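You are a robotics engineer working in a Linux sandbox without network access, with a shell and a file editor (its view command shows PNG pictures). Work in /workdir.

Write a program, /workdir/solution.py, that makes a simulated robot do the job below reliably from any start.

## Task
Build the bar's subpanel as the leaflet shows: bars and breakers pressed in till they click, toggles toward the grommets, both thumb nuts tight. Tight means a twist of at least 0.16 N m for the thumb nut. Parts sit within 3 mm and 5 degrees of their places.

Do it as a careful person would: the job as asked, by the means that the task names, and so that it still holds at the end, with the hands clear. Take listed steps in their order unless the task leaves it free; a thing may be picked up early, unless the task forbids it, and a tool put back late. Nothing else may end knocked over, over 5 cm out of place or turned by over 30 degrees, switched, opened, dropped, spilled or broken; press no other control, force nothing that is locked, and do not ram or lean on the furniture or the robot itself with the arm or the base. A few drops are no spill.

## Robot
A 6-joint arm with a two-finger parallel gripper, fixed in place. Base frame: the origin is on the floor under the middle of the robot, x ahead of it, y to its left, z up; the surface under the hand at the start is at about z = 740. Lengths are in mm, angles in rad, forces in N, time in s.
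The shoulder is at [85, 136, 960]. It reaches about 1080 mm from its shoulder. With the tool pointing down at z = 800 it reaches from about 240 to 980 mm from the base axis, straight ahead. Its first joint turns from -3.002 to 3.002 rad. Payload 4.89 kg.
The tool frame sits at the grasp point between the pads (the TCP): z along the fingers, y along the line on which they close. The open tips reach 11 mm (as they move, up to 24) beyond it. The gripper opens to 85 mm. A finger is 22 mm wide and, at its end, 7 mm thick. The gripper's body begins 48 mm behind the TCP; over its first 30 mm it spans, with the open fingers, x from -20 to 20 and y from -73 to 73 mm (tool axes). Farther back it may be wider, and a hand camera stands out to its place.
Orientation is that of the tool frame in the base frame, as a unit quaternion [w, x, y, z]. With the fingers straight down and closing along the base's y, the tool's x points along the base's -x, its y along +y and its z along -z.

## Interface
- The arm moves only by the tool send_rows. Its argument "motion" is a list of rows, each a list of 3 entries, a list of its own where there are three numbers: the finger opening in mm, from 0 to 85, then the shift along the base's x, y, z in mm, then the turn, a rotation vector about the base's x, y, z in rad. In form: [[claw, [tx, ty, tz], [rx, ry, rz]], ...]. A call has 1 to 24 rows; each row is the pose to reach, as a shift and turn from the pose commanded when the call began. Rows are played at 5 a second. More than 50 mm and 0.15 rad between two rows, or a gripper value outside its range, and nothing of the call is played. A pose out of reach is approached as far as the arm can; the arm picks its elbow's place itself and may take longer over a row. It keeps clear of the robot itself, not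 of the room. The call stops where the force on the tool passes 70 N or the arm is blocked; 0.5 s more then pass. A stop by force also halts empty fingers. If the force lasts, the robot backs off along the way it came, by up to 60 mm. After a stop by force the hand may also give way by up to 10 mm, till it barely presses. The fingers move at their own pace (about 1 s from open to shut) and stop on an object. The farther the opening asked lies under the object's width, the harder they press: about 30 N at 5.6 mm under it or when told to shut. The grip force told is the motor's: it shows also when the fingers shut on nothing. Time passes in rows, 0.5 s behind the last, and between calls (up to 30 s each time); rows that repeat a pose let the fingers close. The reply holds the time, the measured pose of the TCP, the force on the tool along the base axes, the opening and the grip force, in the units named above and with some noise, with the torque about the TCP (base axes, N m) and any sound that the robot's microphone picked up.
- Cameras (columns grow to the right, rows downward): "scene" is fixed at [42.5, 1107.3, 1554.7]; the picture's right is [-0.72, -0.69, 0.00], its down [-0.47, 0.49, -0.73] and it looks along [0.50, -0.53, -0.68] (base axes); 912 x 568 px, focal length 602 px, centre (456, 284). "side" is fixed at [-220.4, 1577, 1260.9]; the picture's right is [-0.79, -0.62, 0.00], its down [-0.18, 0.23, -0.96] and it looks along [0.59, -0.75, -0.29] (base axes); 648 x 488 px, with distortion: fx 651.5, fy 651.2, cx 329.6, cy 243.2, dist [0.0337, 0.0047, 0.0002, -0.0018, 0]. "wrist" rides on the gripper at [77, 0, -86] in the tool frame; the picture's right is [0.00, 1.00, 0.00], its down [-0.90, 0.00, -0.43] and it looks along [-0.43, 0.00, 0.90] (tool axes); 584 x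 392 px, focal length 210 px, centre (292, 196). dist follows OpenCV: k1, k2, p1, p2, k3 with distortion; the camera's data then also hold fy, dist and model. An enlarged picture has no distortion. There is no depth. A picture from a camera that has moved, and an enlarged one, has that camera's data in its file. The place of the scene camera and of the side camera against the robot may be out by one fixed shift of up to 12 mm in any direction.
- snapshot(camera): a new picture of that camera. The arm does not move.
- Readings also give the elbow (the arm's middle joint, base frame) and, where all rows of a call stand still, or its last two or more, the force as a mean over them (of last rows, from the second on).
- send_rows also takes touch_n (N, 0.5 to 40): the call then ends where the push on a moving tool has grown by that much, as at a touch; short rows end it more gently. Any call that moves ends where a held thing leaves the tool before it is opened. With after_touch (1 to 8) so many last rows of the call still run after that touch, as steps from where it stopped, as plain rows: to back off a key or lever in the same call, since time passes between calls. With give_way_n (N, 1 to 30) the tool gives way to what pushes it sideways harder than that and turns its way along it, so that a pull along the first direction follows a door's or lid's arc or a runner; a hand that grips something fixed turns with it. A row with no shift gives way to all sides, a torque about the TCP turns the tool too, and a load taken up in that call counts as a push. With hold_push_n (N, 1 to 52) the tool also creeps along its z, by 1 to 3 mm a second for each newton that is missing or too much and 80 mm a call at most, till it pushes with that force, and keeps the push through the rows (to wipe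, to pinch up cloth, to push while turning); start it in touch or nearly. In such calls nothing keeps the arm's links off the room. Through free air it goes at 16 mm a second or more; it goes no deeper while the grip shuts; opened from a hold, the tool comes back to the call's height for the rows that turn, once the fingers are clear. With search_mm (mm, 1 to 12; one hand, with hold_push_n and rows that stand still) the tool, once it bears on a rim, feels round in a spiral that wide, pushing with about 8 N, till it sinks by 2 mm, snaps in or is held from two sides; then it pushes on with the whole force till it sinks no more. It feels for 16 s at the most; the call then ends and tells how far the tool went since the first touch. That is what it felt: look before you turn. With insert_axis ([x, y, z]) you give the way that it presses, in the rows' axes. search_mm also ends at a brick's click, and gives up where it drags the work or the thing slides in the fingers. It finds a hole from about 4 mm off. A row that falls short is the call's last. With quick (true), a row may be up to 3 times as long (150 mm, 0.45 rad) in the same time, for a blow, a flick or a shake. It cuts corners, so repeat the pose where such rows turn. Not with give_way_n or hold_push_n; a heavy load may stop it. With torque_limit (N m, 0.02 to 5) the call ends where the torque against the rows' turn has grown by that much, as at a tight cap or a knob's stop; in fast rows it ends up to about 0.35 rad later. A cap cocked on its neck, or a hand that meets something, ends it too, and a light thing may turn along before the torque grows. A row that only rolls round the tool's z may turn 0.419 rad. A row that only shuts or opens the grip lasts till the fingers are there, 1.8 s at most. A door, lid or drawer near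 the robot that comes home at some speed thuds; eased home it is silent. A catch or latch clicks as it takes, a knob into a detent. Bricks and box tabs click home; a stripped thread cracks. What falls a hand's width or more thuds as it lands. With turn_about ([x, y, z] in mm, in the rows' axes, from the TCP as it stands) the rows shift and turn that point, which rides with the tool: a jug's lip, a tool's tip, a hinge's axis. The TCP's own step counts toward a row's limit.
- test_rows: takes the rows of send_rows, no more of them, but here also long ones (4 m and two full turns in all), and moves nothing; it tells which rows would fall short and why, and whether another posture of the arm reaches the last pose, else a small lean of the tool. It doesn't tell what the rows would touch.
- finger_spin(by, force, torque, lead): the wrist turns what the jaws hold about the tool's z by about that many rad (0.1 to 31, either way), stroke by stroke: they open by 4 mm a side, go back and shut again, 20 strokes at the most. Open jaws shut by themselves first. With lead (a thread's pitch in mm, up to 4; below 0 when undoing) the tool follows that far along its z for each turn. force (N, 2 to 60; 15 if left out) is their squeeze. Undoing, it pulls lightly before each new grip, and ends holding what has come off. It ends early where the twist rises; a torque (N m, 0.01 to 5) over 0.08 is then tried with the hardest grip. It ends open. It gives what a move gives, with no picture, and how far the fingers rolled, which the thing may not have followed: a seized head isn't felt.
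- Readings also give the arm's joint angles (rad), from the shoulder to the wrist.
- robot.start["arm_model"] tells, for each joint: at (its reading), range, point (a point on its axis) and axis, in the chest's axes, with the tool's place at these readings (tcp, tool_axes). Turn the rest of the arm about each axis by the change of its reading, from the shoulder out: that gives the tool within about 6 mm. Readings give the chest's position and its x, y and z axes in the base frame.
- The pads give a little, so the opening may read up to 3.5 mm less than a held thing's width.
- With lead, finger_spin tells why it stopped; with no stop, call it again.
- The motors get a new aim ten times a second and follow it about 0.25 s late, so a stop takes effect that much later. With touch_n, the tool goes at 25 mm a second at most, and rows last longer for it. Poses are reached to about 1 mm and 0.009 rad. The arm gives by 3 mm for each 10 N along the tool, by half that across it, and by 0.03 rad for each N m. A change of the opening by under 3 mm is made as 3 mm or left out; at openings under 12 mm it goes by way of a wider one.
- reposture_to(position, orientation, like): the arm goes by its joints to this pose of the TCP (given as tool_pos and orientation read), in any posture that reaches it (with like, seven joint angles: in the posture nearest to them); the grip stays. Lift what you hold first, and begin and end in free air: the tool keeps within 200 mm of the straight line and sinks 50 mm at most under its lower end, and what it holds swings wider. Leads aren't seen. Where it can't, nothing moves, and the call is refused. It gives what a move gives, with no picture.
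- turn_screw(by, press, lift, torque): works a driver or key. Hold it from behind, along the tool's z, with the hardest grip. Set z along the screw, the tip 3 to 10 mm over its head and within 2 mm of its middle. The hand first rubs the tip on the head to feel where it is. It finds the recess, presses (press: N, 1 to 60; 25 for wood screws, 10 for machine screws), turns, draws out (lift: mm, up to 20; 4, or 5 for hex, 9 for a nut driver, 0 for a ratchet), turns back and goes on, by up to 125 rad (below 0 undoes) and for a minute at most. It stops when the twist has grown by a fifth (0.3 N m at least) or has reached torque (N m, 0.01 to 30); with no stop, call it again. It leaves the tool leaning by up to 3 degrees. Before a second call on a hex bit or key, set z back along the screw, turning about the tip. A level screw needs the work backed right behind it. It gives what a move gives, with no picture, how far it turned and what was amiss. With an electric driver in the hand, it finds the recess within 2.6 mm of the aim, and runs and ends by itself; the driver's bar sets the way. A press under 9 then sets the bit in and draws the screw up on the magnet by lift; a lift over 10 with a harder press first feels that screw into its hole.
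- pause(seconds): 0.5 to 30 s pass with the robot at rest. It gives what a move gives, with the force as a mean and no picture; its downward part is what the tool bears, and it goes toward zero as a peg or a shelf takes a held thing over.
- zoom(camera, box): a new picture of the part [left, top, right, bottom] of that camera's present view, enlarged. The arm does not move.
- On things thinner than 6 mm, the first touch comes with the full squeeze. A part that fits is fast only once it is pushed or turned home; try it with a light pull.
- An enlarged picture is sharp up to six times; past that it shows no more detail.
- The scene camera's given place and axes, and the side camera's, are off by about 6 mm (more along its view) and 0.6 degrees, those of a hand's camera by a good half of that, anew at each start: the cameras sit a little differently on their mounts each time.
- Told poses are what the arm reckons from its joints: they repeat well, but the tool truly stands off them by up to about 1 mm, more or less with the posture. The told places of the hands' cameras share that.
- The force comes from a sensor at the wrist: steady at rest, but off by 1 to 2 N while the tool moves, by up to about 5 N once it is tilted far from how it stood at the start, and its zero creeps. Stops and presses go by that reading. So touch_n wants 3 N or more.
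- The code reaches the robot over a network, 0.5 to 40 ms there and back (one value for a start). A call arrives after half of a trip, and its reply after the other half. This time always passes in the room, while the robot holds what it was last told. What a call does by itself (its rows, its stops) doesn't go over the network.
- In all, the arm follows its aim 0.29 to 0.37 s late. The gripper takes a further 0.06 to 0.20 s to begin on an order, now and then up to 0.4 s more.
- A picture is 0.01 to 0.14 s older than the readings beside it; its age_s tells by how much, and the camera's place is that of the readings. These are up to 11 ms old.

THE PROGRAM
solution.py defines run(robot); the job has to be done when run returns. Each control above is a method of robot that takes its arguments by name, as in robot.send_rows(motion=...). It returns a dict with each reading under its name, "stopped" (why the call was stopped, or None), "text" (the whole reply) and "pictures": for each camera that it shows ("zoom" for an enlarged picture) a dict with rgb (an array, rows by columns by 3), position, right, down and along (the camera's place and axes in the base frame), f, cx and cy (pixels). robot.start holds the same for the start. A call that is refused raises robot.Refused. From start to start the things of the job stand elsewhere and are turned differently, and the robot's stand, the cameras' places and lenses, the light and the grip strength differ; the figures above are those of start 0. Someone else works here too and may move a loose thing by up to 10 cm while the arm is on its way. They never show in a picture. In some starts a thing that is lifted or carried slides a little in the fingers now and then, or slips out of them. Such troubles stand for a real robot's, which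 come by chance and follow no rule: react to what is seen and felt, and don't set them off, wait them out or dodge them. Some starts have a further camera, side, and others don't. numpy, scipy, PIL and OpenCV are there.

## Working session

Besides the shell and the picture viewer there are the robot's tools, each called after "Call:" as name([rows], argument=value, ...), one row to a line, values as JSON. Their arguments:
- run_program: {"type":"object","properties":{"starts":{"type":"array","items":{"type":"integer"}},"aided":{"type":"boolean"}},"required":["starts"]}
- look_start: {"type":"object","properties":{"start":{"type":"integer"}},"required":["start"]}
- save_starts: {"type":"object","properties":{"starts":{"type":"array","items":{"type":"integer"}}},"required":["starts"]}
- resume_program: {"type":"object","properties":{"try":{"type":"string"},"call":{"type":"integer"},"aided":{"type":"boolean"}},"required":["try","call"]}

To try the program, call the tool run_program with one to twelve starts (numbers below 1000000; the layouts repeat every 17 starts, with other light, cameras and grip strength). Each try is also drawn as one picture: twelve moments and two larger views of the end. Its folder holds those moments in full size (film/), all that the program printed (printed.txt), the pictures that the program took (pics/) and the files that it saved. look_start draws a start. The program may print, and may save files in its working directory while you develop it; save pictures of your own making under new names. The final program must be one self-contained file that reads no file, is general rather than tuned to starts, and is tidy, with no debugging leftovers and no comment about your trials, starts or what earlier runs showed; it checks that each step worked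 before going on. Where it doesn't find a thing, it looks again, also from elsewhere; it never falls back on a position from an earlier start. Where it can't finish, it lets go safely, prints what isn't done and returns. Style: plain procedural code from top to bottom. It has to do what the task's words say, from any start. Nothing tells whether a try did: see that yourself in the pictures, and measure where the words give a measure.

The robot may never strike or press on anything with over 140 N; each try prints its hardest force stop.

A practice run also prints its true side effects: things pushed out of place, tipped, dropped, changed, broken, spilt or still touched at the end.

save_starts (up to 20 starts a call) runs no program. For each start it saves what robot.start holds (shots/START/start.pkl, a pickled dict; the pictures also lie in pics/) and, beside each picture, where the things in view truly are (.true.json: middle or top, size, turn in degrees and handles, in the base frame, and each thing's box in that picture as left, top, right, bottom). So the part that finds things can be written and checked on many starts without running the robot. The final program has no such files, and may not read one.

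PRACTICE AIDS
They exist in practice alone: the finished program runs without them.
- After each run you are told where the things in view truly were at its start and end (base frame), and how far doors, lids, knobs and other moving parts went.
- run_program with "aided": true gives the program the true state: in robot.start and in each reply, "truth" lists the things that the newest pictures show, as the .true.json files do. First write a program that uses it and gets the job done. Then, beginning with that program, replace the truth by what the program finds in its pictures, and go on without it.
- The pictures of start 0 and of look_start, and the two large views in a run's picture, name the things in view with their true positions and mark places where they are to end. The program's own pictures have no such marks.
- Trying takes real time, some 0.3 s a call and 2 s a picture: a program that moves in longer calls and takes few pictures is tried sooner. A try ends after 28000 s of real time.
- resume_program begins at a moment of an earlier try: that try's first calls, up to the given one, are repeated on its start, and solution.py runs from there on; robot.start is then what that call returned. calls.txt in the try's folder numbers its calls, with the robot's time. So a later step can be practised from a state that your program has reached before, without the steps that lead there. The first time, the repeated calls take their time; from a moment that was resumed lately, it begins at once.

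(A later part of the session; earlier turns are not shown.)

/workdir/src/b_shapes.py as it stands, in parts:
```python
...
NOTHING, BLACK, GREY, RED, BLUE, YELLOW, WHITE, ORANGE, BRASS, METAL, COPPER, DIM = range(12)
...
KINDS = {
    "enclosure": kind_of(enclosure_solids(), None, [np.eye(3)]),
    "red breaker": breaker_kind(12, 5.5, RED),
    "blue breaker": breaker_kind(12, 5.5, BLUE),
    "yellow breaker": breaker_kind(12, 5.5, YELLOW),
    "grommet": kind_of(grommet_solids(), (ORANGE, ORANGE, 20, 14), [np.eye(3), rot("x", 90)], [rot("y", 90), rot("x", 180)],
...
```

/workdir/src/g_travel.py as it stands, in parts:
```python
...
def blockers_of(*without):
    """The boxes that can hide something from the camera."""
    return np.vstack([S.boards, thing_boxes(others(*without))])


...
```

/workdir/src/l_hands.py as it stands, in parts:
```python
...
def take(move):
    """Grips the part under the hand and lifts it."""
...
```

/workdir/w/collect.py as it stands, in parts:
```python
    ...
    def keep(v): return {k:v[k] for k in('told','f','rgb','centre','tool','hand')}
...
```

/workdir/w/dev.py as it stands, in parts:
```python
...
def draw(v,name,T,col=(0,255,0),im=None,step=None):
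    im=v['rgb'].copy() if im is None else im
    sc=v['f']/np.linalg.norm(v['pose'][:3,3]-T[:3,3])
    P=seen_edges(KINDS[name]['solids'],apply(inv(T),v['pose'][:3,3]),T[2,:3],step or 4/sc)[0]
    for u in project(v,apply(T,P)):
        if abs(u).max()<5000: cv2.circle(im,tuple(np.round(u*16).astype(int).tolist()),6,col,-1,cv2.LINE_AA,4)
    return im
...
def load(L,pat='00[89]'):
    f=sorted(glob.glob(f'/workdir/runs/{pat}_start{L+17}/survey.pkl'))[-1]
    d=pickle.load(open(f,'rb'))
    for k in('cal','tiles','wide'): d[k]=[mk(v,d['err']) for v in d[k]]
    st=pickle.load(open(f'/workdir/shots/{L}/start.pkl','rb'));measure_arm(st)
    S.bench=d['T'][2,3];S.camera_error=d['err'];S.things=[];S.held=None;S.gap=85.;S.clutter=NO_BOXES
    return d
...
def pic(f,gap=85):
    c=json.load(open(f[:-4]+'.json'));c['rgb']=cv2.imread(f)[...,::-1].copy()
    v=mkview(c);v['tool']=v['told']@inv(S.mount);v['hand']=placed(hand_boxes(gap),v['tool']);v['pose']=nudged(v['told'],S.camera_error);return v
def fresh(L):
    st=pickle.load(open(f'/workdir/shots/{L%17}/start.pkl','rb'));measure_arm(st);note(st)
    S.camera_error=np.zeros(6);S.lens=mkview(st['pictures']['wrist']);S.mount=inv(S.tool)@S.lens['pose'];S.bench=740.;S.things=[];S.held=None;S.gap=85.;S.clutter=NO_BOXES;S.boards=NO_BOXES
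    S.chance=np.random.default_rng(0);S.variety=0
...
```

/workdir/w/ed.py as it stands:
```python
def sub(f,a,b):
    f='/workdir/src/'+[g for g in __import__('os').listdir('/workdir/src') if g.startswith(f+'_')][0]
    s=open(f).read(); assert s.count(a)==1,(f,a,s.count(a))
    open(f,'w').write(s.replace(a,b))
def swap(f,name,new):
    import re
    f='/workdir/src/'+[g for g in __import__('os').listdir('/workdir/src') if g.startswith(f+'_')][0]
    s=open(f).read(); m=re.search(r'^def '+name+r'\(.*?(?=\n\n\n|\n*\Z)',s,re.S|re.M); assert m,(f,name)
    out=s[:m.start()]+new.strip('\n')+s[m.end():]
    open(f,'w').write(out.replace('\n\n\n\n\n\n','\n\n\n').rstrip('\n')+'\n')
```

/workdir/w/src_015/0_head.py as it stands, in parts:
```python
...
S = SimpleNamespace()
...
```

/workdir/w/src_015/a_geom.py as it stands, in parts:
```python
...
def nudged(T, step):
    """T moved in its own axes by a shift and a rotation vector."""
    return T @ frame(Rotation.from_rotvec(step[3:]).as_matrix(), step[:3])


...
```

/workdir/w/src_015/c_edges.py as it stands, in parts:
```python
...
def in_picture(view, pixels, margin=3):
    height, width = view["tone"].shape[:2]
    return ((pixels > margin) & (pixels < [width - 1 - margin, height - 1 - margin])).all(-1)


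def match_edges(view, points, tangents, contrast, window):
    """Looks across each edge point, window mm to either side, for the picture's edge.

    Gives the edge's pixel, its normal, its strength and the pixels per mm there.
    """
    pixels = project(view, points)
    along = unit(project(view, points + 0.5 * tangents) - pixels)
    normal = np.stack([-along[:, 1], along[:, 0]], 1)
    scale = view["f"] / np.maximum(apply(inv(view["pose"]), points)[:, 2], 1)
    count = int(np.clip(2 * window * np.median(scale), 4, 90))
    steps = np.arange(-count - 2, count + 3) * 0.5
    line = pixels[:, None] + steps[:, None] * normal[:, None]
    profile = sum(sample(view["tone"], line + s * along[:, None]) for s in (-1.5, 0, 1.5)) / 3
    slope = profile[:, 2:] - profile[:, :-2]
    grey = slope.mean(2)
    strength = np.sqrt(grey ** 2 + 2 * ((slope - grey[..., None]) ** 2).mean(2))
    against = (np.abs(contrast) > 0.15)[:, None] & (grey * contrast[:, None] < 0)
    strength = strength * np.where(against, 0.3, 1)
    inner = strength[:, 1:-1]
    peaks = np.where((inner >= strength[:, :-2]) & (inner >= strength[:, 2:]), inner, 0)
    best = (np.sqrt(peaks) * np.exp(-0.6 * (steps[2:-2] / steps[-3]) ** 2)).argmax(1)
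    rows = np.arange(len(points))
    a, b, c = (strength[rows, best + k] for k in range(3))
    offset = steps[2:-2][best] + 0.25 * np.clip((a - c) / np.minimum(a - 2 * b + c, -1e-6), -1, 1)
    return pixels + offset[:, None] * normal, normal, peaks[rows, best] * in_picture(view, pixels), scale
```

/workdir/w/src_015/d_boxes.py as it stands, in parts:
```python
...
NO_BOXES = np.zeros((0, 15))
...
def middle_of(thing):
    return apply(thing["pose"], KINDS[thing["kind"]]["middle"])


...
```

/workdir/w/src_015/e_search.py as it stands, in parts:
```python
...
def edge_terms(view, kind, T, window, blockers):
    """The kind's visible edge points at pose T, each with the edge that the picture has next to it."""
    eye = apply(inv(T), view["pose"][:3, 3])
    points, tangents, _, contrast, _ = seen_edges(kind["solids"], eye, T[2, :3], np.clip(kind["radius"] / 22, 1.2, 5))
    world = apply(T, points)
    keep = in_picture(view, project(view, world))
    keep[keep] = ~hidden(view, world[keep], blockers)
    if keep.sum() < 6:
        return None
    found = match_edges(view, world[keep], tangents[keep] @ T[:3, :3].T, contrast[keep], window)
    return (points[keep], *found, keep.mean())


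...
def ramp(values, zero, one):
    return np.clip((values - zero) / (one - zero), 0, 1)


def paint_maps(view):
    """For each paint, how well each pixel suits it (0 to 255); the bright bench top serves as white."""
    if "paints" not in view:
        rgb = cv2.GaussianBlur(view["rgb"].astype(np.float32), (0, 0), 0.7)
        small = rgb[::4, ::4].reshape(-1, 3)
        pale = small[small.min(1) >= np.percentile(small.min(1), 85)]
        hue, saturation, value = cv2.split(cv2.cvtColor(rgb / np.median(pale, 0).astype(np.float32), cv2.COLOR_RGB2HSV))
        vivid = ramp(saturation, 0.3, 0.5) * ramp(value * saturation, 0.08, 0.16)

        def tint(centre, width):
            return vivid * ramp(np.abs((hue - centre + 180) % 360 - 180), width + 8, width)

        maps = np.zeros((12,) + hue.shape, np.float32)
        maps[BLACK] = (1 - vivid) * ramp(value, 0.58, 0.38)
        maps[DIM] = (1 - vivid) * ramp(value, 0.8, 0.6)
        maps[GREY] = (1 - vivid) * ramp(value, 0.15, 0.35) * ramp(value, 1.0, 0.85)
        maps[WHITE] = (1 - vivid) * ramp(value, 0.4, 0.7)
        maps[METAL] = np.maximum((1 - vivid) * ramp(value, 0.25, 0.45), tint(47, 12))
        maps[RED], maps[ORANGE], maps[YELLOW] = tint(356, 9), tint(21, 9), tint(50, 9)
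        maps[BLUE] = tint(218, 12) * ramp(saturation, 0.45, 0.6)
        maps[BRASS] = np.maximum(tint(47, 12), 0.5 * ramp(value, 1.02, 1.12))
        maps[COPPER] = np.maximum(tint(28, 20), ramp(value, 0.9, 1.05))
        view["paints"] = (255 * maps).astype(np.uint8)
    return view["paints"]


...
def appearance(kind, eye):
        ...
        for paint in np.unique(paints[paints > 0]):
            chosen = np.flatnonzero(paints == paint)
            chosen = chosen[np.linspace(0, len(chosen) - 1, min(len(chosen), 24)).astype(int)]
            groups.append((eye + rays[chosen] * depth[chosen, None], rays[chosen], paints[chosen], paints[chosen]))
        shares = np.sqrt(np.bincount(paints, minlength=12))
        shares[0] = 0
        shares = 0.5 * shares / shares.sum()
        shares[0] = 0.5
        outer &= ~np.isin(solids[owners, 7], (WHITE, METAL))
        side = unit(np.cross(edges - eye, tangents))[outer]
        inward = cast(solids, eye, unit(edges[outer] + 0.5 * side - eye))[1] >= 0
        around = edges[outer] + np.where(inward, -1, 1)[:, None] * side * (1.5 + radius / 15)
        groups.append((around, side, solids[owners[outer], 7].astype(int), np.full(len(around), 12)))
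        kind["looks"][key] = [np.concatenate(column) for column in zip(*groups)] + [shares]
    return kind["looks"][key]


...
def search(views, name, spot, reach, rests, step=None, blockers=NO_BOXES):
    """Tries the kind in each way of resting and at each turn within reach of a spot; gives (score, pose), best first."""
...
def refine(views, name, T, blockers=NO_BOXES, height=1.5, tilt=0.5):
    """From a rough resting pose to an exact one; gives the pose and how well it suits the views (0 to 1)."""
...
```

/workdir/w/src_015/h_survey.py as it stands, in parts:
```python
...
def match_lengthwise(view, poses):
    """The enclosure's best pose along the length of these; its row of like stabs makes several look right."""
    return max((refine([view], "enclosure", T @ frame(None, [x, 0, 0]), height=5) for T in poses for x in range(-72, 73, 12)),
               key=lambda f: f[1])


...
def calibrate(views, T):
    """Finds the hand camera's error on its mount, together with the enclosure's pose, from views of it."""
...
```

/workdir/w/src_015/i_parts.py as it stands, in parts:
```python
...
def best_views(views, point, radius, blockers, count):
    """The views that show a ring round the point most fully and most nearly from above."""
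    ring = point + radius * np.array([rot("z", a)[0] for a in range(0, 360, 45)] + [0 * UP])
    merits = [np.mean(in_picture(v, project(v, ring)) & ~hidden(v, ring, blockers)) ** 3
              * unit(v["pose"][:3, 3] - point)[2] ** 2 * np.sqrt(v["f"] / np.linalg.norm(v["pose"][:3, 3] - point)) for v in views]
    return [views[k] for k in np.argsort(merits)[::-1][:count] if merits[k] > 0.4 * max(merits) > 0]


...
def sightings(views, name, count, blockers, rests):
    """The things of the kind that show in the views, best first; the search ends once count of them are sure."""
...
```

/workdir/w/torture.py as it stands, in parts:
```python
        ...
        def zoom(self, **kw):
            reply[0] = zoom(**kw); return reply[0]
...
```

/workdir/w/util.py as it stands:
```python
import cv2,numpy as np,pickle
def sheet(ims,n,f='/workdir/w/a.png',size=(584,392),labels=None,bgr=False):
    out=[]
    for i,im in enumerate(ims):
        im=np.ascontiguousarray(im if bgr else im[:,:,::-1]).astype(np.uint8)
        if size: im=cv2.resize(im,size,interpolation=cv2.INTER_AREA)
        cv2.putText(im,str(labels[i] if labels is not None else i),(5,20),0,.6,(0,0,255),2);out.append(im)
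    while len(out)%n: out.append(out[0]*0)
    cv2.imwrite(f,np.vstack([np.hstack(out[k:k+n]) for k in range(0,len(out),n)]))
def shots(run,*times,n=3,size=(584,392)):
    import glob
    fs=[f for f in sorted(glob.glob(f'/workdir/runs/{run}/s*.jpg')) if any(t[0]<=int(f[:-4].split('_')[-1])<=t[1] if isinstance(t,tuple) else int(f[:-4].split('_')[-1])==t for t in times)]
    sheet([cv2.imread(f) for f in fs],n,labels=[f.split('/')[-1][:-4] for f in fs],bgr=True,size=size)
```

View /workdir/w/a.png

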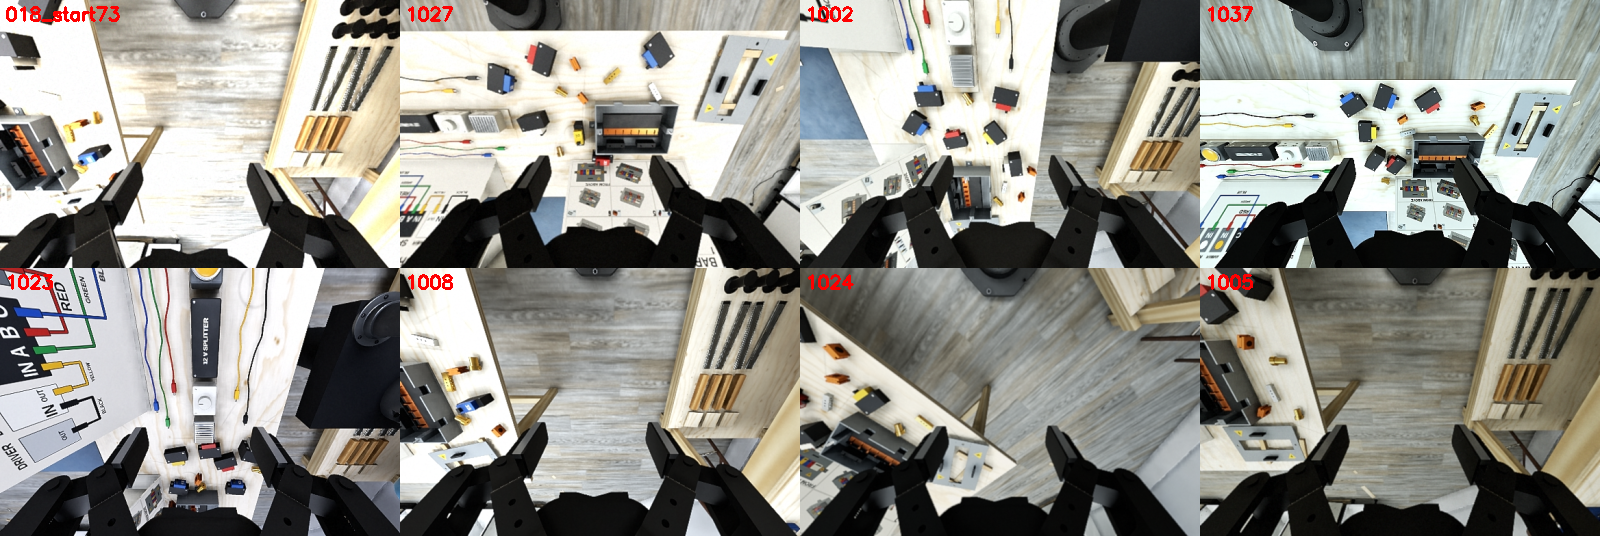

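```bash
cd /workdir/w && export OMP_NUM_THREADS=1 && cp -r ../src src_018 && cat > t24.py <<'E'
from dev import *
fresh(73)
fs=sorted(glob.glob('/workdir/runs/018_start73/pics/*zoom.png'))
st=json.load(open('/workdir/runs/018_start73/pics/000_wrist.json'))
S.camera_shift=np.zeros(3)
V=[pic(f) for f in fs[:56]]
T=[refine([V[3]],'enclosure',P,height=5) for P in [match_lengthwise(V[3],[P for _,P in search([V[3]],'enclosure',np.array([725,-515,740.]),70,KINDS['enclosure']['usual'],4)])[0]]][0]
print(T[1],T[0][:3,3])
S.box=dict(kind='enclosure',pose=calibrate(V[3:7],T[0]),placed=True);S.things=[S.box];S.bench=S.box['pose'][2,3]
for v in V: v['pose']=nudged(v['told'],S.camera_error)
views=[v for k,v in enumerate(V[7:47]) if k%4<2]
ims=[]
for name,n in (('cover',1),('bar',2),('grommet',2),('thumb nut',2),('yellow breaker',1)):
    F=sightings(views,name,n,blockers_of(),KINDS[name]['usual'])
    print(name,[(round(t['quality'],2),middle_of(t).round()) for t in F[:4]])
    for t in F[:n]:
        S.things.append(t)
        if name in('cover','bar'):
            v=best_views(views,middle_of(t),30,NO_BOXES,1)[0];ims.append(draw(v,name,t['pose']))
sheet(ims,3)
E
python3 t24.py; python3 - <<'E'
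from ed import *
sub('e','''        maps[GREY] = (1 - vivid) * ramp(value, 0.15, 0.35) * ramp(value, 1.0, 0.85)
''','''        maps[GREY] = np.maximum((1 - vivid) * ramp(value, 0.15, 0.35) * ramp(value, 1.0, 0.85), 0.7 * ramp(rgb.min(2), 225, 245))
''')
sub('e','outer &= ~np.isin(solids[owners, 7], (WHITE, METAL))','outer &= ~np.isin(solids[owners, 7], (WHITE, METAL, GREY))')
sub('e','''    if keep.sum() < 6:
        return None
    found = match_edges(view, world[keep], tangents[keep] @ T[:3, :3].T, contrast[keep], window)
    return (points[keep], *found, keep.mean())''','''    if keep.sum() < 6:
        return None
    *found, burnt = match_edges(view, world[keep], tangents[keep] @ T[:3, :3].T, contrast[keep], window)
    telling = ~burnt | (np.arange(len(burnt)) % 4 == 0)
    return (*(column[telling] for column in (points[keep], *found)), keep.mean())''')
sub('e','''"""The kind's visible edge points at pose T, each with the edge that the picture has next to it."""''','''"""The kind's visible edge points at pose T, each with the picture's edge next to it; those in glare count little."""''')
sub('c',"Gives the edge's pixel, its normal, its strength and the pixels per mm there.","Gives the edge's pixel, its normal, its strength, the pixels per mm there, and whether all is burnt out to white.")
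sub('c',"    return pixels + offset[:, None] * normal, normal, peaks[rows, best] * in_picture(view, pixels), scale",
"    burnt = profile.min((1, 2)) > 0.98\n    return pixels + offset[:, None] * normal, normal, peaks[rows, best] * in_picture(view, pixels), scale, burnt")
E
python3 t24.py
```

```text
0.6082657041281058 [ 723.97 -515.94  744.55]
cover []
bar [(np.float64(0.55), array([ 665., -395.,  747.])), (np.float64(0.42), array([ 559., -409.,  747.])), (np.float64(0.4), array([ 887., -691.,  747.])), (np.float64(0.38), array([ 819., -304.,  747.]))]
grommet [(np.float64(0.47), array([ 826., -301.,  754.])), (np.float64(0.47), array([ 631., -349.,  755.]))]
thumb nut [(np.float64(0.56), array([ 786., -404.,  752.])), (np.float64(0.53), array([ 614., -303.,  751.])), (np.float64(0.38), array([ 421., -650.,  751.])), (np.float64(0.37), array([ 190., -387.,  751.]))]
yellow breaker [(np.float64(0.62), array([ 422., -670.,  752.]))]
peak MB 481 cpu 25
0.6319383927524125 [ 723.97 -515.93  744.54]
cover [(np.float64(0.52), array([ 974., -451.,  763.]))]
bar [(np.float64(0.57), array([ 665., -395.,  747.])), (np.float64(0.47), array([ 559., -409.,  747.])), (np.float64(0.41), array([ 819., -304.,  747.])), (np.float64(0.41), array([ 887., -691.,  747.]))]
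grommet [(np.float64(0.47), array([ 631., -349.,  755.])), (np.float64(0.47), array([ 826., -301.,  754.])), (np.float64(0.3), array([ 751., -689.,  755.]))]
thumb nut [(np.float64(0.57), array([ 786., -404.,  752.])), (np.float64(0.53), array([ 614., -303.,  751.])), (np.float64(0.39), array([ 190., -387.,  751.])), (np.float64(0.38), array([ 421., -650.,  751.]))]
yellow breaker [(np.float64(0.62), array([ 422., -670.,  752.]))]
peak MB 477 cpu 23
```

View /workdir/w/a.png

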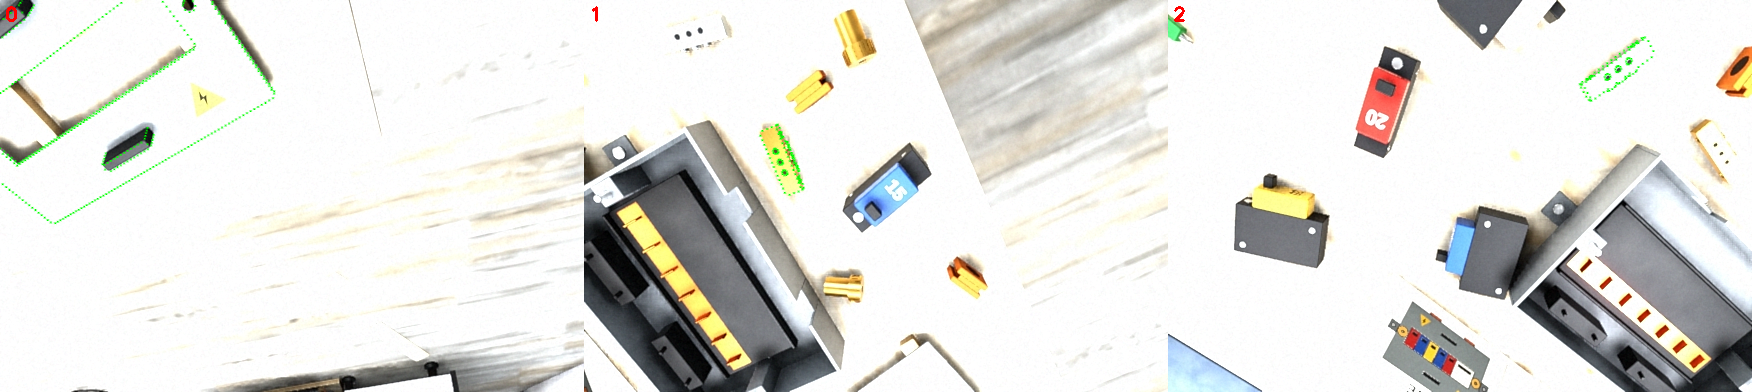

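```bash
cd /workdir && cat > w/tl.sh <<'E'
#!/bin/bash
grep -E "DROP|CASE|TROUBLE|FAILED|GONE|SECURE|TWIN|take.*narrow" /workdir/runs/$1/log.txt | python3 -c "
import sys,re
for l in sys.stdin:
    l=re.sub(r'(\d)\.\d+(?=[ )])',lambda m:m.group(0)[:4] if m.group(0).startswith('0.') else m.group(1),l.strip())
    l=l.replace(' breaker','').replace('the ','').replace('slipped out of fingers','SLIP').replace('stopped in row','row')
    if 'TROUBLE' in l: l=re.sub(r' \([^)]*\) (\([^)]*\)) gap',r' \1 g',l).replace(' None','')[:100]
    if 'CASE' in l: l=re.sub(r'\) \(0\.\d+ \(.*','',l).replace('true ','')
    if 'SECURE' in l: l=' '.join(l.split()[:3])
    if ' take ' in l and 'narrow' in l: l=' '.join(l.split()[:5])+' lean '+l.split()[-2]
    print(l)
" | sed -n "${2:-1,400}p"
E
chmod +x w/tl.sh; for s in 68 84; do echo == $s; w/tl.sh 018_start$s 1,62; done
```

```text
== 68
267s DROP bar (-73 20.78 108)
273s TROUBLE bar SLIP (-73 18 154) g 0
320s CASE 1 bar (-95 24 42) 121 ()
320s TROUBLE not found (-71 -82 295) g 85
381s CASE 2 bar (-95 24 42) 121 ((0.4 (-0.64 11 -0.08) 92
402s TROUBLE bar is not where it was (-108 21 100.05) g 28
402s FAILED bar bar is not where it was
514s DROP bar (103 -20.48 108)
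520s TROUBLE bar SLIP (104 -21 153) g 0
591s CASE 3 bar (8 -18 21) 171 ((0.77 (-0.47 0.6 0.34) 170.38
762s SECURE bar
822s DROP main (29 -14 123)
827s TROUBLE main SLIP (30.78 -13 186) g 0
902s CASE 4 main (44 -11 45) 89 ((0.65 (-0.71 0.68 0.1) 89
989s SECURE main
1046s DROP red (17 12 123)
1052s TROUBLE red SLIP (22 12 186) g 0
1115s CASE 5 red (41 -5 31) 97 ((0.72 (-1 0.77 -0.06) 96
1231s SECURE red
1276s DROP blue (10.46 -45 123)
1282s TROUBLE blue SLIP (14 -45 185) g 0
1354s CASE 6 red (40.77 -5 33) 90 ((0.57 (-0.35 0.28 0.01) 90.22
1407s CASE 7 blue (-1 -6 75) 77 ((0.64 (-0.61 0.53 0.58) 77
1442s take blue 24 0.67 lean 62
1520s TROUBLE blue met something over its place (4 -0.61 111) g 43 row 12: force on tool changed
1598s CASE 8 red (46 -4 30.04) 97 ((0.7 (-0.96 1 0.84) 97
1635s TROUBLE blue met something over its place (0.09 0.19 110.64) g 43 row 12: force on tool change
1712s CASE 9 red (46 -4 30.04) 97 ((0.71 (-0.88 0.4 0.84) 97
1750s TROUBLE blue met something over its place (4 0.09 111) g 43 row 12: force on tool changed
1835s CASE 10 red (50.77 -4 30.04) 98 ((0.71 (-0.74 0.99 0.7) 97
1884s TROUBLE blue met something over its place (5 0.08 112) g 43 row 12: force on tool changed
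1965s CASE 11 red (55 -2 31) 98 ((0.69 (-0.83 0.44 0.21) 97
2007s TROUBLE blue met something over its place (-0.01 1 101) g 43 row 13: force on tool changed
2007s FAILED blue blue met something over its place
2072s DROP yellow (96 3 123)
2078s TROUBLE yellow SLIP (95 3 185) g 0
2150s CASE 12 red (56 -1 34) 81 ((0.45 (14 5 25) 78
2206s CASE 13 yellow (26 11 54) 102 ()
2206s TROUBLE not found (6 -32 320.64) g 85
2292s CASE 14 red (56 -1 34) 81 ((0.52 (14 5 26) 78
2346s CASE 15 yellow (26 11 54) 102 ((0.3 (-14 16 58) 151))
2384s TROUBLE red is not where it was (77 11 110.63) g 54
2384s FAILED yellow red is not where it was
2437s DROP blue (65 -1 123)
2443s TROUBLE blue SLIP (73 -0.92 187) g 0
2518s CASE 16 red (57 -2 31) 90 ((0.37 (-35 -21 11) 174
2579s CASE 17 blue (89 -39 62) 67 ()
2579s TROUBLE not found (42 -58 323) g 84
2666s CASE 18 red (57 -2 31) 90 ()
2666s TROUBLE not found (14 -22 294) g 84
2666s FAILED blue not found
== 84
228s DROP bar (-93 -17 108)
233s TROUBLE bar SLIP (-90.38 -20.16 152) g 0
282s CASE 1 bar (30.56 -64 9) 90 ((0.73 (-0.7 0.97 0.51) 88
307s take bar 53 0.75 lean 12
430s SECURE bar
504s TROUBLE bar has shifted too far in fingers (-132 -197 97) g 53
597s DROP bar (35 -25 83)
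602s TROUBLE bar SLIP (39 -28 127) g 0
664s CASE 2 bar (34 -12 17) 90 ((0.6 (-1 -1 0.56) 91
698s take bar 53 0.57 lean 4
731s TWIN (0 1 -0) (-0 1 0)
872s SECURE bar
920s DROP main (-80.4 -33 123)
925s TROUBLE main SLIP (-78 -33 185) g 0
971s CASE 3 main (-53 -23 41) 90 ()
971s TROUBLE not found (-75 -66 313) g 85
1030s CASE 4 main (-53 -23 41) 90 ()
1030s TROUBLE not found (-78 -66 316) g 85
1030s FAILED main not found
1096s DROP red (91 20.66 123)
1102s TROUBLE red SLIP (90.96 21 186) g 0
1163s CASE 5 red (53 -21 32) 93 ((0.65 (-0.31 0.8 -0.06) 93
1210s TROUBLE red met something before it reached bench (270.42 14 96) g 71
1210s TROUBLE arm did not get where it was sent (270.52 14 96) g 71
1211s TROUBLE arm did not get where it was sent (270.42 14 96) g 71
1212s TROUBLE arm did not get where it was sent (270.42 14 96) g 71
1213s TROUBLE arm did not get where it was sent (270.42 14 96) g 71
1213s FAILED red arm did not get where it was sent
1220s TROUBLE blue is not where it was (262 116 95) g 71
1231s TROUBLE red SLIP (221 8 125) g 53 row 18: held thing left tool;
1234s TROUBLE red SLIP (222 7 155) g 53
1234s FAILED blue red SLIP
1252s TROUBLE red SLIP (251 -97 90.19) g 83
1255s TROUBLE red SLIP (251 -96 120.69) g 83
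1258s TROUBLE red SLIP (251 -97 150.79) g 83
1261s TROUBLE red SLIP (250.78 -97 180.59) g 83
1264s TROUBLE red SLIP (250.99 -97 210.59) g 83
1267s TROUBLE red SLIP (251 -97 240.19) g 83
1267s FAILED yellow red SLIP
1285s TROUBLE red SLIP (373 88 209) g 83
1288s TROUBLE red SLIP (373 88 239) g 83
1291s TROUBLE red SLIP (372 88 270.19) g 83
1294s TROUBLE red SLIP (372 88 300.19) g 83
1297s TROUBLE red SLIP (372 88 330.69) g 83
1300s TROUBLE red SLIP (372 88 360.59) g 83
1300s FAILED blue red SLIP
1318s TROUBLE red SLIP (363 5 480.29) g 83
1321s TROUBLE red SLIP (370.5 7 509) g 83
1324s TROUBLE red SLIP (377 9 538) g 83
1327s TROUBLE red SLIP (384 12 567) g 83
1330s TROUBLE red SLIP (390.47 1 596) g 83
1333s TROUBLE red SLIP (395 -34 625) g 83
1333s FAILED red red SLIP
1352s TROUBLE red SLIP (79 -316 429) g 27
1355s TROUBLE red SLIP (79 -316 459) g 27
1358s TROUBLE red SLIP (78 -316 489) g 27
1361s TROUBLE red SLIP (79 -316 519) g 27
1364s TROUBLE red SLIP (79 -316 549) g 27
1367s TROUBLE red SLIP (79 -316 579) g 27
1367s FAILED grommet red SLIP
1385s TROUBLE red SLIP (149 -295 548) g 27
1388s TROUBLE red SLIP (149 -295 578) g 27
```

```bash
cd /workdir && for s in 75 80; do echo == $s; w/tl.sh 018_start$s | grep -v "SLIP.*g 0$" | sed 's/ row [0-9]*: force on tool chang.*/ F/; s/TROUBLE/T/; s/^[0-9]*s \(SECURE\|DROP\)/\1/' | tr '\n' '|' | sed 's/|DROP/\nDROP/g' | cut -c1-1100; done
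```

```text
== 75
DROP bar (-81 -1 108)|311s CASE 1 bar (-66 -1 17) 90 ((0.75 (0.11 0.1 -0.68) 90.83|341s take bar 16 0.74 lean 42|384s T bar SLIP (-131 -144 96) g 8 row 6: held thing left tool;|456s CASE 2 blue (7 -188 11) 90 ((0.85 (-0.12 0.01 -0.2) 90.29|518s CASE 3 bar (-131 -144 5) 90 ((0.73 (0.47 -0.06 0.1) 91|SECURE bar|741s T bar SLIP (-116 -175 29) g 0 row 14: held thing left tool;|817s CASE 4 blue (7 -188 11) 90 ((0.84 (-0.2 -0.06 -0.26) 90.29|878s CASE 5 bar (-122 -149 7) 0 ((0.69 (-0.08 0.16 -2) 179|899s TWIN (0 -0 -1) (-0 -0 1)
DROP bar (44 55 83)|1004s CASE 6 bar (34 43 26) 164 ((0.67 (2 -0.69 -0.46) 175|1027s take bar 53 0.57 lean 1|1039s T bar SLIP (-0.59 4 97) g 21 row 10: held thing left tool;|1110s CASE 7 bar (13 35 24) 101 ((0.73 (-0.35 -0.58 -0.61) 101|1137s take bar 53 0.81 lean 17|SECURE bar
DROP main (82 18 123)|1441s CASE 8 main (-21 -4 41) 162 ((0.6 (0.27 -0.64 -0.22) 162|SECURE main
DROP red (48 74 123)|1658s CASE 9 red (0.92 30.04 42) 109 ((0.66 (0.07 0.26 -0.28) 108|SECURE red|1839s T blue SLIP (-2 -77 155) g 16 row 6: held thing left tool;|1912s CASE 10 red (-120.26 -154 11) 90 ((0.84 (0.08 -0.09 -0.4) 90.5|1950s GONE blue {'name': 'blue', 'centre': [159.0, 505.0, 12.0], 'size': [24.0, 72.0, 69.0], 'yaw': -57.0, 'tilt': 90, 'foot_top_z': [0.0, 24.0]}|1950s T gone (3 17 341) g 85|2021s CASE 11 red (-120.26 -154 11) 90 ((0.86 (0.01 -0.16 -0.14) 90.55|SECURE blue
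DROP yellow (43 2 123)|2224s CASE 12 yellow (42 -2 31) 94 ((0.64 (0.36 0.54 -0.17) 94|2293s T yellow SLIP (290.2 -7 95) g 39 row 6: held thing left tool;|2372s CASE 13 yellow (285 -10.24 11) 90 ((0.83 (-0.43 -0.62 0.01) 90.09|2411s T yellow SLIP (288 -5 95) g 60.5 row 6: held thing left tool;|2491s CASE 14 yellow (308 52 11) 90 ((0.87 (-0.52 0.53 -0.11) 90.11|SECURE yellow|2627s T red SLIP (-0.66 -179 139) g 29 row 6: held thing left tool;|2696s CASE 15 red (11 -164 33) 0 ((0.82 (-0.02 -0.06 -0.15) 0.05
DROP red (41 -69 148)|2813s CASE 16 red (-0.17 -62 36) 131 ((0.6 (0.25 -0.05 -1) 131|2841s take red 24 0.65 lean 0.57|3066s T red does not go in (83 2 100.21) g 44|3282s T red does not go in (82 1 93) g 44|3336s T red SLIP (66 -32 155) g 7 row 6: held thing left tool;|3412s CASE 17 red (172 -73 19) 97 ((0.83 (0.04 0.37 0.23) 96|3475s CASE 18 grommet (163 2 7) 90 ((0.71 (-0.39 -0.07 -0.74) 90.06|SECURE red
DROP grommet (-29 -87 88)|3699s CASE 19 grommet (89 -155 7) 90 ((0.71 (0.28 -0.46 -0.99) 89|SECURE grommet|3848s T grommet SLIP (83 -164 100.49) g 0 row 7: held thing left tool;|3923s CASE 20 grommet (41 -147 7) 90 ((0.73 (0.06 -0.39 -0.75) 89|3986s CASE 21 thumb nut (218 -96 9) 83 ((0.77 (-0.47 -0.51 -0.07) 83
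DROP grommet (90.23 -56 88)|4139s CASE 22 grommet (89 -56 18) 0 ((0.74 (0.56 -0.22 -0.95) 0.16|4204s CASE 23 thumb nut (218 -96 9) 83 ((0.79 (-0.35 -0.5 -0.91) 83|4204s T there is no room to take grommet (172 -119 280.68) g 84|4300s CASE 24 grommet (89 -56 18) 0 ((0.73 (0.44 -0.21 -1) 0.48|4364s CASE 25 thumb nut (218 -96 9) 83 ((0.78 (-0.49 -0.48 -0.2) 83|4364s T there is no room to take grommet (172 -118 269) g 84|4461s CASE 26 grommet (89 -56 18) 0 ((0.73 (0.42 -0.23 -1) 0.25|4526s CASE 27 thumb nut (218 -96 9) 83 ((0.76 (-0.46 -0.46 -0.43) 82|4526s T there is no room to take grommet (170.03 -120.76 290.18) g 84|4622s CASE 28 grommet (89 -56 18) 0 ((0.73 (0.3 -0.41 -1) 0.59|4686s CASE 29 thumb nut (218 -96 9) 83 ((0.77 (-0.46 -0.52 0.1) 82|4686s T there is no room to take grommet (173 -112 271) g 84|4686s FAILED grommet there is no room to take grommet
DROP cover (-39 -5 105)|4813s CASE 30 cover (-39 -8 82) 10 ((0.69 (-0.12 0 0.14) 9|SECURE cover
DROP thumb nut (15 -3 109)|5010s CASE 31 thumb nut (-20.06 35 74) 180 ((0.78 (-0.1 -0.4 -0.14) 179|SECURE thumb|5371s T thumb nut SLIP (261 12 107) g 0 row 13: held thing left tool;|5445s CASE 32 thumb nut (289 -5 9) 83 ((0.75 (0.05 -0.3 0.02) 82
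DROP thumb nut (116 -4 109)|5596s CASE 33 thumb nut (137 -26 9) 83 ((0.71 (-0.11 -0.09 -0.08) 82|SECURE thumb|
== 80
156s T blue is not where it was (246 -56 85) g 85|226s CASE 1 blue (320.58 -27 11) 90 ((0.86 (-0.96 -0.49 0.15) 90.47|294s T bar has shifted too far in fingers (-109 -151 96) g 54|365s T bar has shifted too far in fingers (-109 -150.97 95) g 54
DROP bar (-68 -49 83)|557s CASE 2 bar (-54 -56 9) 90 ((0.65 (-1 0.11 0.15) 95|585s take bar 53 0.69 lean 16|633s T bar has shifted too far in fingers (-110.01 -151 96) g 54|SECURE bar
DROP bar (86 21 108)|1040s CASE 3 bar (65 35 26) 105 ((0.73 (-0.59 -0.4 -0.37) 102|1067s take bar 53 0.63 lean 4|SECURE bar|1215s T main met something before it reached bench (243 -127 49) g 72 row 12: force on tool ch|1227s T main met something before it reached bench (222 -130.64 45) g 72 row 13: force on tool|1236s T main met something before it reached bench (236 -68 37) g 72 row 14: force on tool cha
DROP main (2 -66 123)|1368s CASE 4 blue (-92 -143 11) 90 ((0.83 (-0.34 -0.82 -0.03) 90.25|1429s CASE 5 main (-30.79 -7 43) 77 ((0.64 (-0.84 -0.33 -0.39) 77|SECURE main
DROP red (60.59 -75 123)|1662s CASE 6 red (53 -41 31) 59 ((0.66 (-0.49 -0.5 -0.09) 60.19|SECURE red
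DROP blue (98 -28 123)|1915s CASE 7 blue (15 -50.24 42) 140 ((0.67 (-0.38 -0.15 -0.16) 139|SECURE blue
DROP yellow (98 -36 123)|2192s CASE 8 yellow (54 -10.76 27) 98 ((0.68 (-0.27 -0.22 -0.36) 97|2220s take yellow 58 0.65 lean 37|2320s T yellow SLIP (267 -72 141) g 2 row 6: held thing left tool;|2392s CASE 9 yellow (285 -59 11) 90 ((0.85 (-0.99 -0.5 0.31) 90.68|SECURE yellow|2577s T blue SLIP (208 -65 155) g 5 row 8: held thing left tool;|2648s CASE 10 blue (231 -65 33) 0 ((0.79 (-0.53 -0.18 0.31) 0.32|SECURE blue
DROP red (89 -3 123)|2900s CASE 11 red (60.97 -60.28 46) 123 ((0.65 (0.35 -0.56 -0.5) 123|2932s take red 24 0.68 lean 34|2968s T red SLIP (250.21 38 127) g 29 row 6: held thing left tool;|3041s CASE 12 red (252 37 35) 90 ((0.84 (-0.13 -0.49 -0.24) 90.06|SECURE red
DROP grommet (-47 -80.9 88)|3294s CASE 13 grommet (-97 -219 15) 90 ((0.83 (-0.86 -0.03 -0.65) 90.58|SECURE grommet
DROP grommet (98 -42 114)|3496s CASE 14 grommet (77 -58 19) 90 ((0.7 (-0.27 -0.42 0.18) 90.03|3536s take grommet 29 0.82 lean 0.51|3543s T fingers missed grommet (77 -57 43) g 36|3620s CASE 15 grommet (76 -58 19) 90 ((0.72 (-0.51 0.13 -0.12) 89|3656s take grommet 29 0.82 lean 0.47|SECURE grommet
DROP cover (-90.14 -37 105)|3898s CASE 16 cover (-89 -36 83) 18 ((0.65 (-0.76 -0.61 -1) 18|3967s CASE 17 thumb nut (-137 57 10.87) 82 ((0.59 (-1 -1 1) 81|SECURE cover
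DROP thumb nut (-72 -1 109)|4153s CASE 18 thumb nut (-75 58 74) 180 ((0.78 (-0.35 -0.79 0.74) 179|4214s CASE 19 thumb nut (-134 59 9) 83 ((0.75 (-0.06 -0.47 0.35) 82|SECURE thumb|4543s take thumb nut 24 lean 11
DROP thumb nut (102 0 109)|4734s CASE 20 thumb nut (102 -0.3 80.88) 0 ()|4734s T not found (150.03 0.06 352) g 85|4816s CASE 21 thumb nut (102 -0.3 80.88) 0 ()|4816s T not found (154 2 352) g 85|4816s FAILED thumb nut not found|
```

```bash
cd /workdir && for s in 71 78 81; do echo == $s; w/tl.sh 018_start$s | grep -v "SLIP.*g 0$" | sed 's/ row [0-9]*: force on tool chang.*/ F/; s/ row [0-9]*: held thing left.*/ L/; s/TROUBLE/T/; s/^[0-9]*s \(SECURE\|DROP\)/\1/; s/((\([0-9.]*\) (\(-\?[01]\)\(\.[0-9]*\)\? \(-\?[01]\)\(\.[0-9]*\)\? \(-\?[01]\)\(\.[0-9]*\)\?) [0-9.]*/ok \1/; s/met something/met/; s/CASE /C/' | tr '\n' '|' | sed 's/|DROP/\nDROP/g' | cut -c1-760; done
```

```text
== 71
151s T fingers missed bar (-145 -152 22) g 64|217s C1 bar (-158 -58 5) 90 ok 0.75
DROP bar (-13 -50.86 83)|409s C2 bar (-30.1 -54 9) 90 ok 0.76|441s take bar 53 0.67 lean 7|SECURE bar
DROP bar (48 52 83)|716s C3 bar (72 42 26) 158 ((0.59 (0.56 -2 -2) 175|747s take bar 53 0.5 lean 9|747s T bar is not where it was (66 50.12 95) g 60.7|823s C4 bar (72 42 26) 158 ((0.59 (0.27 -2 -0.26) 177|854s take bar 53 0.55 lean 8|858s T fingers met beside bar (67 49 58) g 60.7 F|934s C5 bar (72 42 26) 158 ((0.59 (0.66 -2 -2) 174|975s take grommet 15 0.89 lean 5|1014s take bar 53 0.57 lean 29|1020s take bar 53 0.61 lean 32|1024s T fingers met beside bar (68 50.13 65) g 60.7 F|1095s C6 bar (72 42 26) 158 ok 0.78|1126s take bar 53 0.78 lean 10.96|1130s T fingers met beside bar (66 50.12 59) g 60.7 F|1206s C7 bar (72 42 26) 158 ok 0.81|1230s take bar 53 0.82 lean 10.23|1234s T fingers met beside bar (67 50.52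 59) g 60.7 F|1234s FAILED bar fingers met
DROP main (-114 -81 123)|1356s C8 main (-217 -166 37) 98 ok 0.8|1418s T main SLIP (-74 -16 156) g 0 L|1484s C9 main (-107 -62 89) 0 ok 0.76|SECURE main
DROP red (52 -21 123)|1689s C10 red (27 -1 31) 76 ok 0.71|1791s T red SLIP (230.28 -75 156) g 0 L|1867s C11 red (278 -96 33) 0 ok 0.83|SECURE red
DROP blue (14 -25 123)|2072s C12 red (29 2 32) 74 ok 0.57|2134s C13 blue (23 -45 39) 90 ok 0.66|2202s T blue met over its place (-3 1 126) g 43 F|2288s C14 red (29 2 32) 74 ok 0.56|2351s C15 blue (23 -45 39) 90 ok 0.65|2388s T blue met over its place (-0.6 0.37 125) g 43 F|2473s C16 red (29 2 32) 74 ok 0.58|2536s C17 blue (23 -45 39) 90 ok 0.66|2576s T blue met over its place (-2 1 126) g 43 F|2666s C18 red (30.69 3 32) 74 ok 0.55|2729s C19 blue (23 -45 39) 90 ok 0.66|2770s T blue met over its place (-2 0.77 127) g 43 F|2855s C20 red (30.69 4 32) 74 ok 0.54|2918s C21 blue (23 -44 39) 90 ok 0.65|2955s T blue met over its place (-3 1 126) g 43 F|2955s FAILED blue blue met over its place|3007s take yellow 71 0.88 lean 4|3020s T yellow SLIP (318 70.14 94
== 78
DROP bar (-46 -82 83)|276s C1 bar (-39 -102 25) 90 ((0.41 (1 -5 1) 96|299s T bar is not where it was (-36 -115 99) g 27|370s C2 bar (-39 -102 25) 90 ((0.46 (0.63 -1 6) 90.45|399s T bar is not where it was (-45 -117 97) g 24|473s C3 bar (-39 -102 25) 90 ok 0.46|511s T fingers missed bar (-44 -117 34) g 23|586s C4 bar (-40.04 -102 25) 90 ((0.45 (0.39 -1 4) 90.29|605s T bar is not where it was (-44 -114 99) g 23|677s C5 bar (-40.04 -102 25) 90 ((0.42 (-3 -6 0.76) 77|700s take bar 13 0.34 lean 17|700s T bar is not where it was (-48 -103 101) g 20.4|700s FAILED bar bar is not where it was|715s T main is not where it was (156 -165 85) g 83|786s C6 main (235 -174 23) 90 ok 0.81
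DROP bar (39 39 83)|966s C7 bar (34 5 16) 90 ok 0.72|990s take bar 16 0.71 lean 1|SECURE bar
DROP main (76 -83 123)|1235s C8 grommet (108 -197 13) 0 ok 0.82|1299s C9 main (47 -168 34) 90 ok 0.8|SECURE main
DROP red (36 -15 123)|1501s C10 red (29 -39 30.76) 78 ok 0.7|SECURE red
DROP blue (0.01 -0 123)|1716s C11 red (29 -49 31) 83 ok 0.68|1777s C12 blue (39 22 39) 64 ok 0.61|1878s T blue met over its place (0.21 0.27 111) g 44 F|1965s C13 red (30.27 -51 31) 83 ok 0.63|2026s C14 blue (37 19 42) 88 ok 0.68|2077s T blue met over its place (4 -0.26 113) g 44 F|2166s C15 red (30.27 -51 31) 83 ok 0.64|2225s C16 blue (36 19 42) 88 ok 0.69|2262s T blue met over its place (3 -0.75 108) g 44 F|2354s C17 red (30.27 -51 31) 83 ok 0.64|2415s C18 blue (35 19 42) 88 ok 0.67|2455s T blue met over its place (-1 1 114) g 44 F|2548s C19 red (30.27 -51 31) 83 ok 0.65|2610s C20 blue (37 18 38) 83 ok 0.64|2656s T blue met over its place (1 -0.23 110.47) g 44 F|2656s FAILED blue blue met over its place|2690s T yellow SLIP (235 60.31 102) g 31 L|27
DROP yellow (32 0.68 123)|3037s C23 red (29 -51 31) 83 ok 0.63|3098s C24 yellow (1 -7 76) 48 ok 0.67|3175s T yellow met over its place (25 -0.08 116) g 44 F|3263s C25 red (29 -51 31) 83 ok 0.71|3296s T yellow met over its place (25 -0.69 116) g 44 F|3384s C26 red (29 -51 31) 83 ok 0.71|3425s T yellow met over its place (23 -0.07 117) g 44 F|3425s FAILED yellow yellow met over its place
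DROP blue (83 30.37 123)|3541s C27 red (29 -51 31) 83 ok 0.71|3594s C28 blue (19 34 62) 92 ()|3594s T not found (-5 -4 337) g 85|3681s C29 red (29 -51 31) 83 ok 0.7|3734s C30 blue (19 34 62) 92 ((0.31 (5 0.12 18) 149))|3757s T blue is not where it was (12 28 131) g 85|3757s FAILED blue blue is not where it was|3772s take red 71 0.66 lean 1|3792s T red met before it reached bench (276 -71 87) g 72 F|3856s T red met before it reached bench (247 -51 72) g 44 row 15: force on tool chan
DROP red (61 -27 123)|3993s C31 red (83 -46 60.76) 51 ()|3993s T not found (40.39 -69 321) g 85|3993s FAILED red not found
DROP grommet (-50 -78 88)|4108s C32 grommet (-50.92 -83 61) 63 ok 0.79|4139s T fingers met beside grommet (-35 -92 84) g 26 F|4210s C33 grommet (-50.92 -83 61) 62 ok 0.79|4240s T fingers met beside grommet (-36 -90.2 83) g 27 F|4310s C34 grommet (-50.92 -82 61) 62 ok 0.8|4340s T fingers met beside grommet (-44 -89 83) g 26 F|4411s C35 grommet (-51 -80.4 58) 50 ok 0.84|4440s T fingers met beside grommet (-40.72 -82 81) g 27 F|4511s C36 grommet (-51 -80.4 58) 50 ok 0.85|4540s T fingers met beside grommet (-39 -82 81) g 26 F|4540s FAILED grommet fingers met beside grommet|4550s take grommet 15 0.85 lean 9
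DROP grommet (99 -29 113)|4668s C37 grommet (169 -44 6) 90 ok 0.78|4774s T grommet met over its place (48 -76 109) g 16 F|4832s T grommet SLIP (147 -34 112) g 0 L|4903s C38 grommet (183 -16 13) 0 ok 0.84|4942s T grommet met over its place (51 -79 106) g 16 F|4946s T grommet SLIP (252 21 107) g 0 L|5027s C39 grommet (148 46 14) 90 ok 0.82|5146s T grommet met over its place (48 -79 108) g 16 F|5146s FAILED grommet grommet met over its place
DROP cover (-48 46 188)|5254s C40 cover (-104 39 66) 26 ((0.41 (-10.71 13 -10.97) 156))|5254s T there is no room to take cover (-93 -11 342) g 84|5317s C41 cover (-104 39 66) 26 ()|5317s T not found (-89 -3 324) g 84|5317s FAILED cover not found|
== 81
164s T bar SLIP (74 -49 101) g 0 L|227s C1 bar (-23 -121 6) 90 ok 0.69
DROP bar (-48 36 83)|392s C2 bar (-39 18 25) 118 ok 0.77|421s take bar 53 0.8 lean 17|462s T bar SLIP (324 9 37) g 0 L|531s C3 bar (327 7 6) 90 ok 0.74|604s T bar SLIP (310.65 6 97) g 33 L|670s C4 bar (375 59 6) 90 ok 0.69|SECURE bar|840s T bar SLIP (31 -43 125) g 0 L|895s C5 bar (-45 -57 12) 180 ok 0.76|924s take bar 53 0.83 lean 12
DROP bar (94 51 83)|1122s C6 bar (86 23 38) 138 ok 0.73|1152s take bar 13 0.78 lean 11|1165s T bar SLIP (196 31 109) g 0 L|1230s C7 bar (211 17 8) 0 ((0.7 (0.25 -0.41 -3) 177|1306s TWIN (0 0.03 -1) (-0 0.03 1)|SECURE bar
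DROP main (95 48 123)|1501s C8 main (48 -49 52) 124 ok 0.69|1542s T main met before it reached bench (230.02 60.69 69) g 59 row 14: force on too|SECURE main
DROP red (-5 6 123)|1770s C9 red (-17 15 54) 17 ((0.28 (6 -11 16) 85|1792s T red is not where it was (1 18 112) g 84|1838s C10 red (-17 15 54) 17 ()|1838s T not found (-43 -29 329) g 84|1838s FAILED red not found
DROP blue (109 36 123)|1989s C11 blue (109 36 90.43) 0 ok 0.73|2028s T blue met over its place (0.1 0.85 147) g 43 F|2081s T blue met over its place (2 0.93 149) g 43 F|2147s T blue met over its place (4 -0.58 147) g 43 F|2196s T blue met over its place (0.4 0.65 148) g 43 F|2276s T blue met over its place (0.4 0.55 147) g 43 F|2276s FAILED blue blue met over its place|2334s T yellow SLIP (240.43 48 102) g 46 L|2400s C12 yellow (240.69 56 34) 0 ok 0.84
DROP yellow (75 19 123)|2505s C13 yellow (78 -36 45) 169 ok 0.67|2545s T yellow SLIP (122 -58 120.92) g 0 L|2611s C14 yellow (100.97 -193 34) 0 ok 0.78|SECURE yellow
DROP blue (79 11 123)|2786s C15 blue (73 -32 55) 78 ok 0.64|SECURE blue
DROP red (111 -14 123)|3041s C16 red (-17 16 54) 17 ok 0.64|SECURE red
DROP grommet (-36 -85 113)|3165s GONE grommet {'name': 'cable grommet', 'centre': [88.0, 739.0, 8.0], 'size': [32.0, 16.0, 30.0], 'yaw': -162.0, 'tilt': 90, 'foot_top_z': [0.0, 16.0]}|3165s T gone (13 6 340.73) g 84|3199s take grommet 31 0.89 lean 9|SECURE grommet
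DROP cover (-110.22 -56 198)|3328s GONE cover {'name': 'subpanel cover', 'centre': [597.0, 1102.0, 10.0], 'size': [230.0, 160.0, 21.0], 'yaw': 159.0, 'tilt': 180, 'foot_top_z': [0.0, 21.0]}|3328s T gone (13 7 340.83) g 85|3339s FAILED cover list index out of range
DROP thumb nut (70.53 6 109)|3462s C17 thumb nut (70.35 6 87) 0 ok 0.81|SECURE thumb
DROP thumb nut (109 2 109)|3823s C18 thumb nut (172 58 10.44) 83 ok 0.7|SECURE thumb|
```

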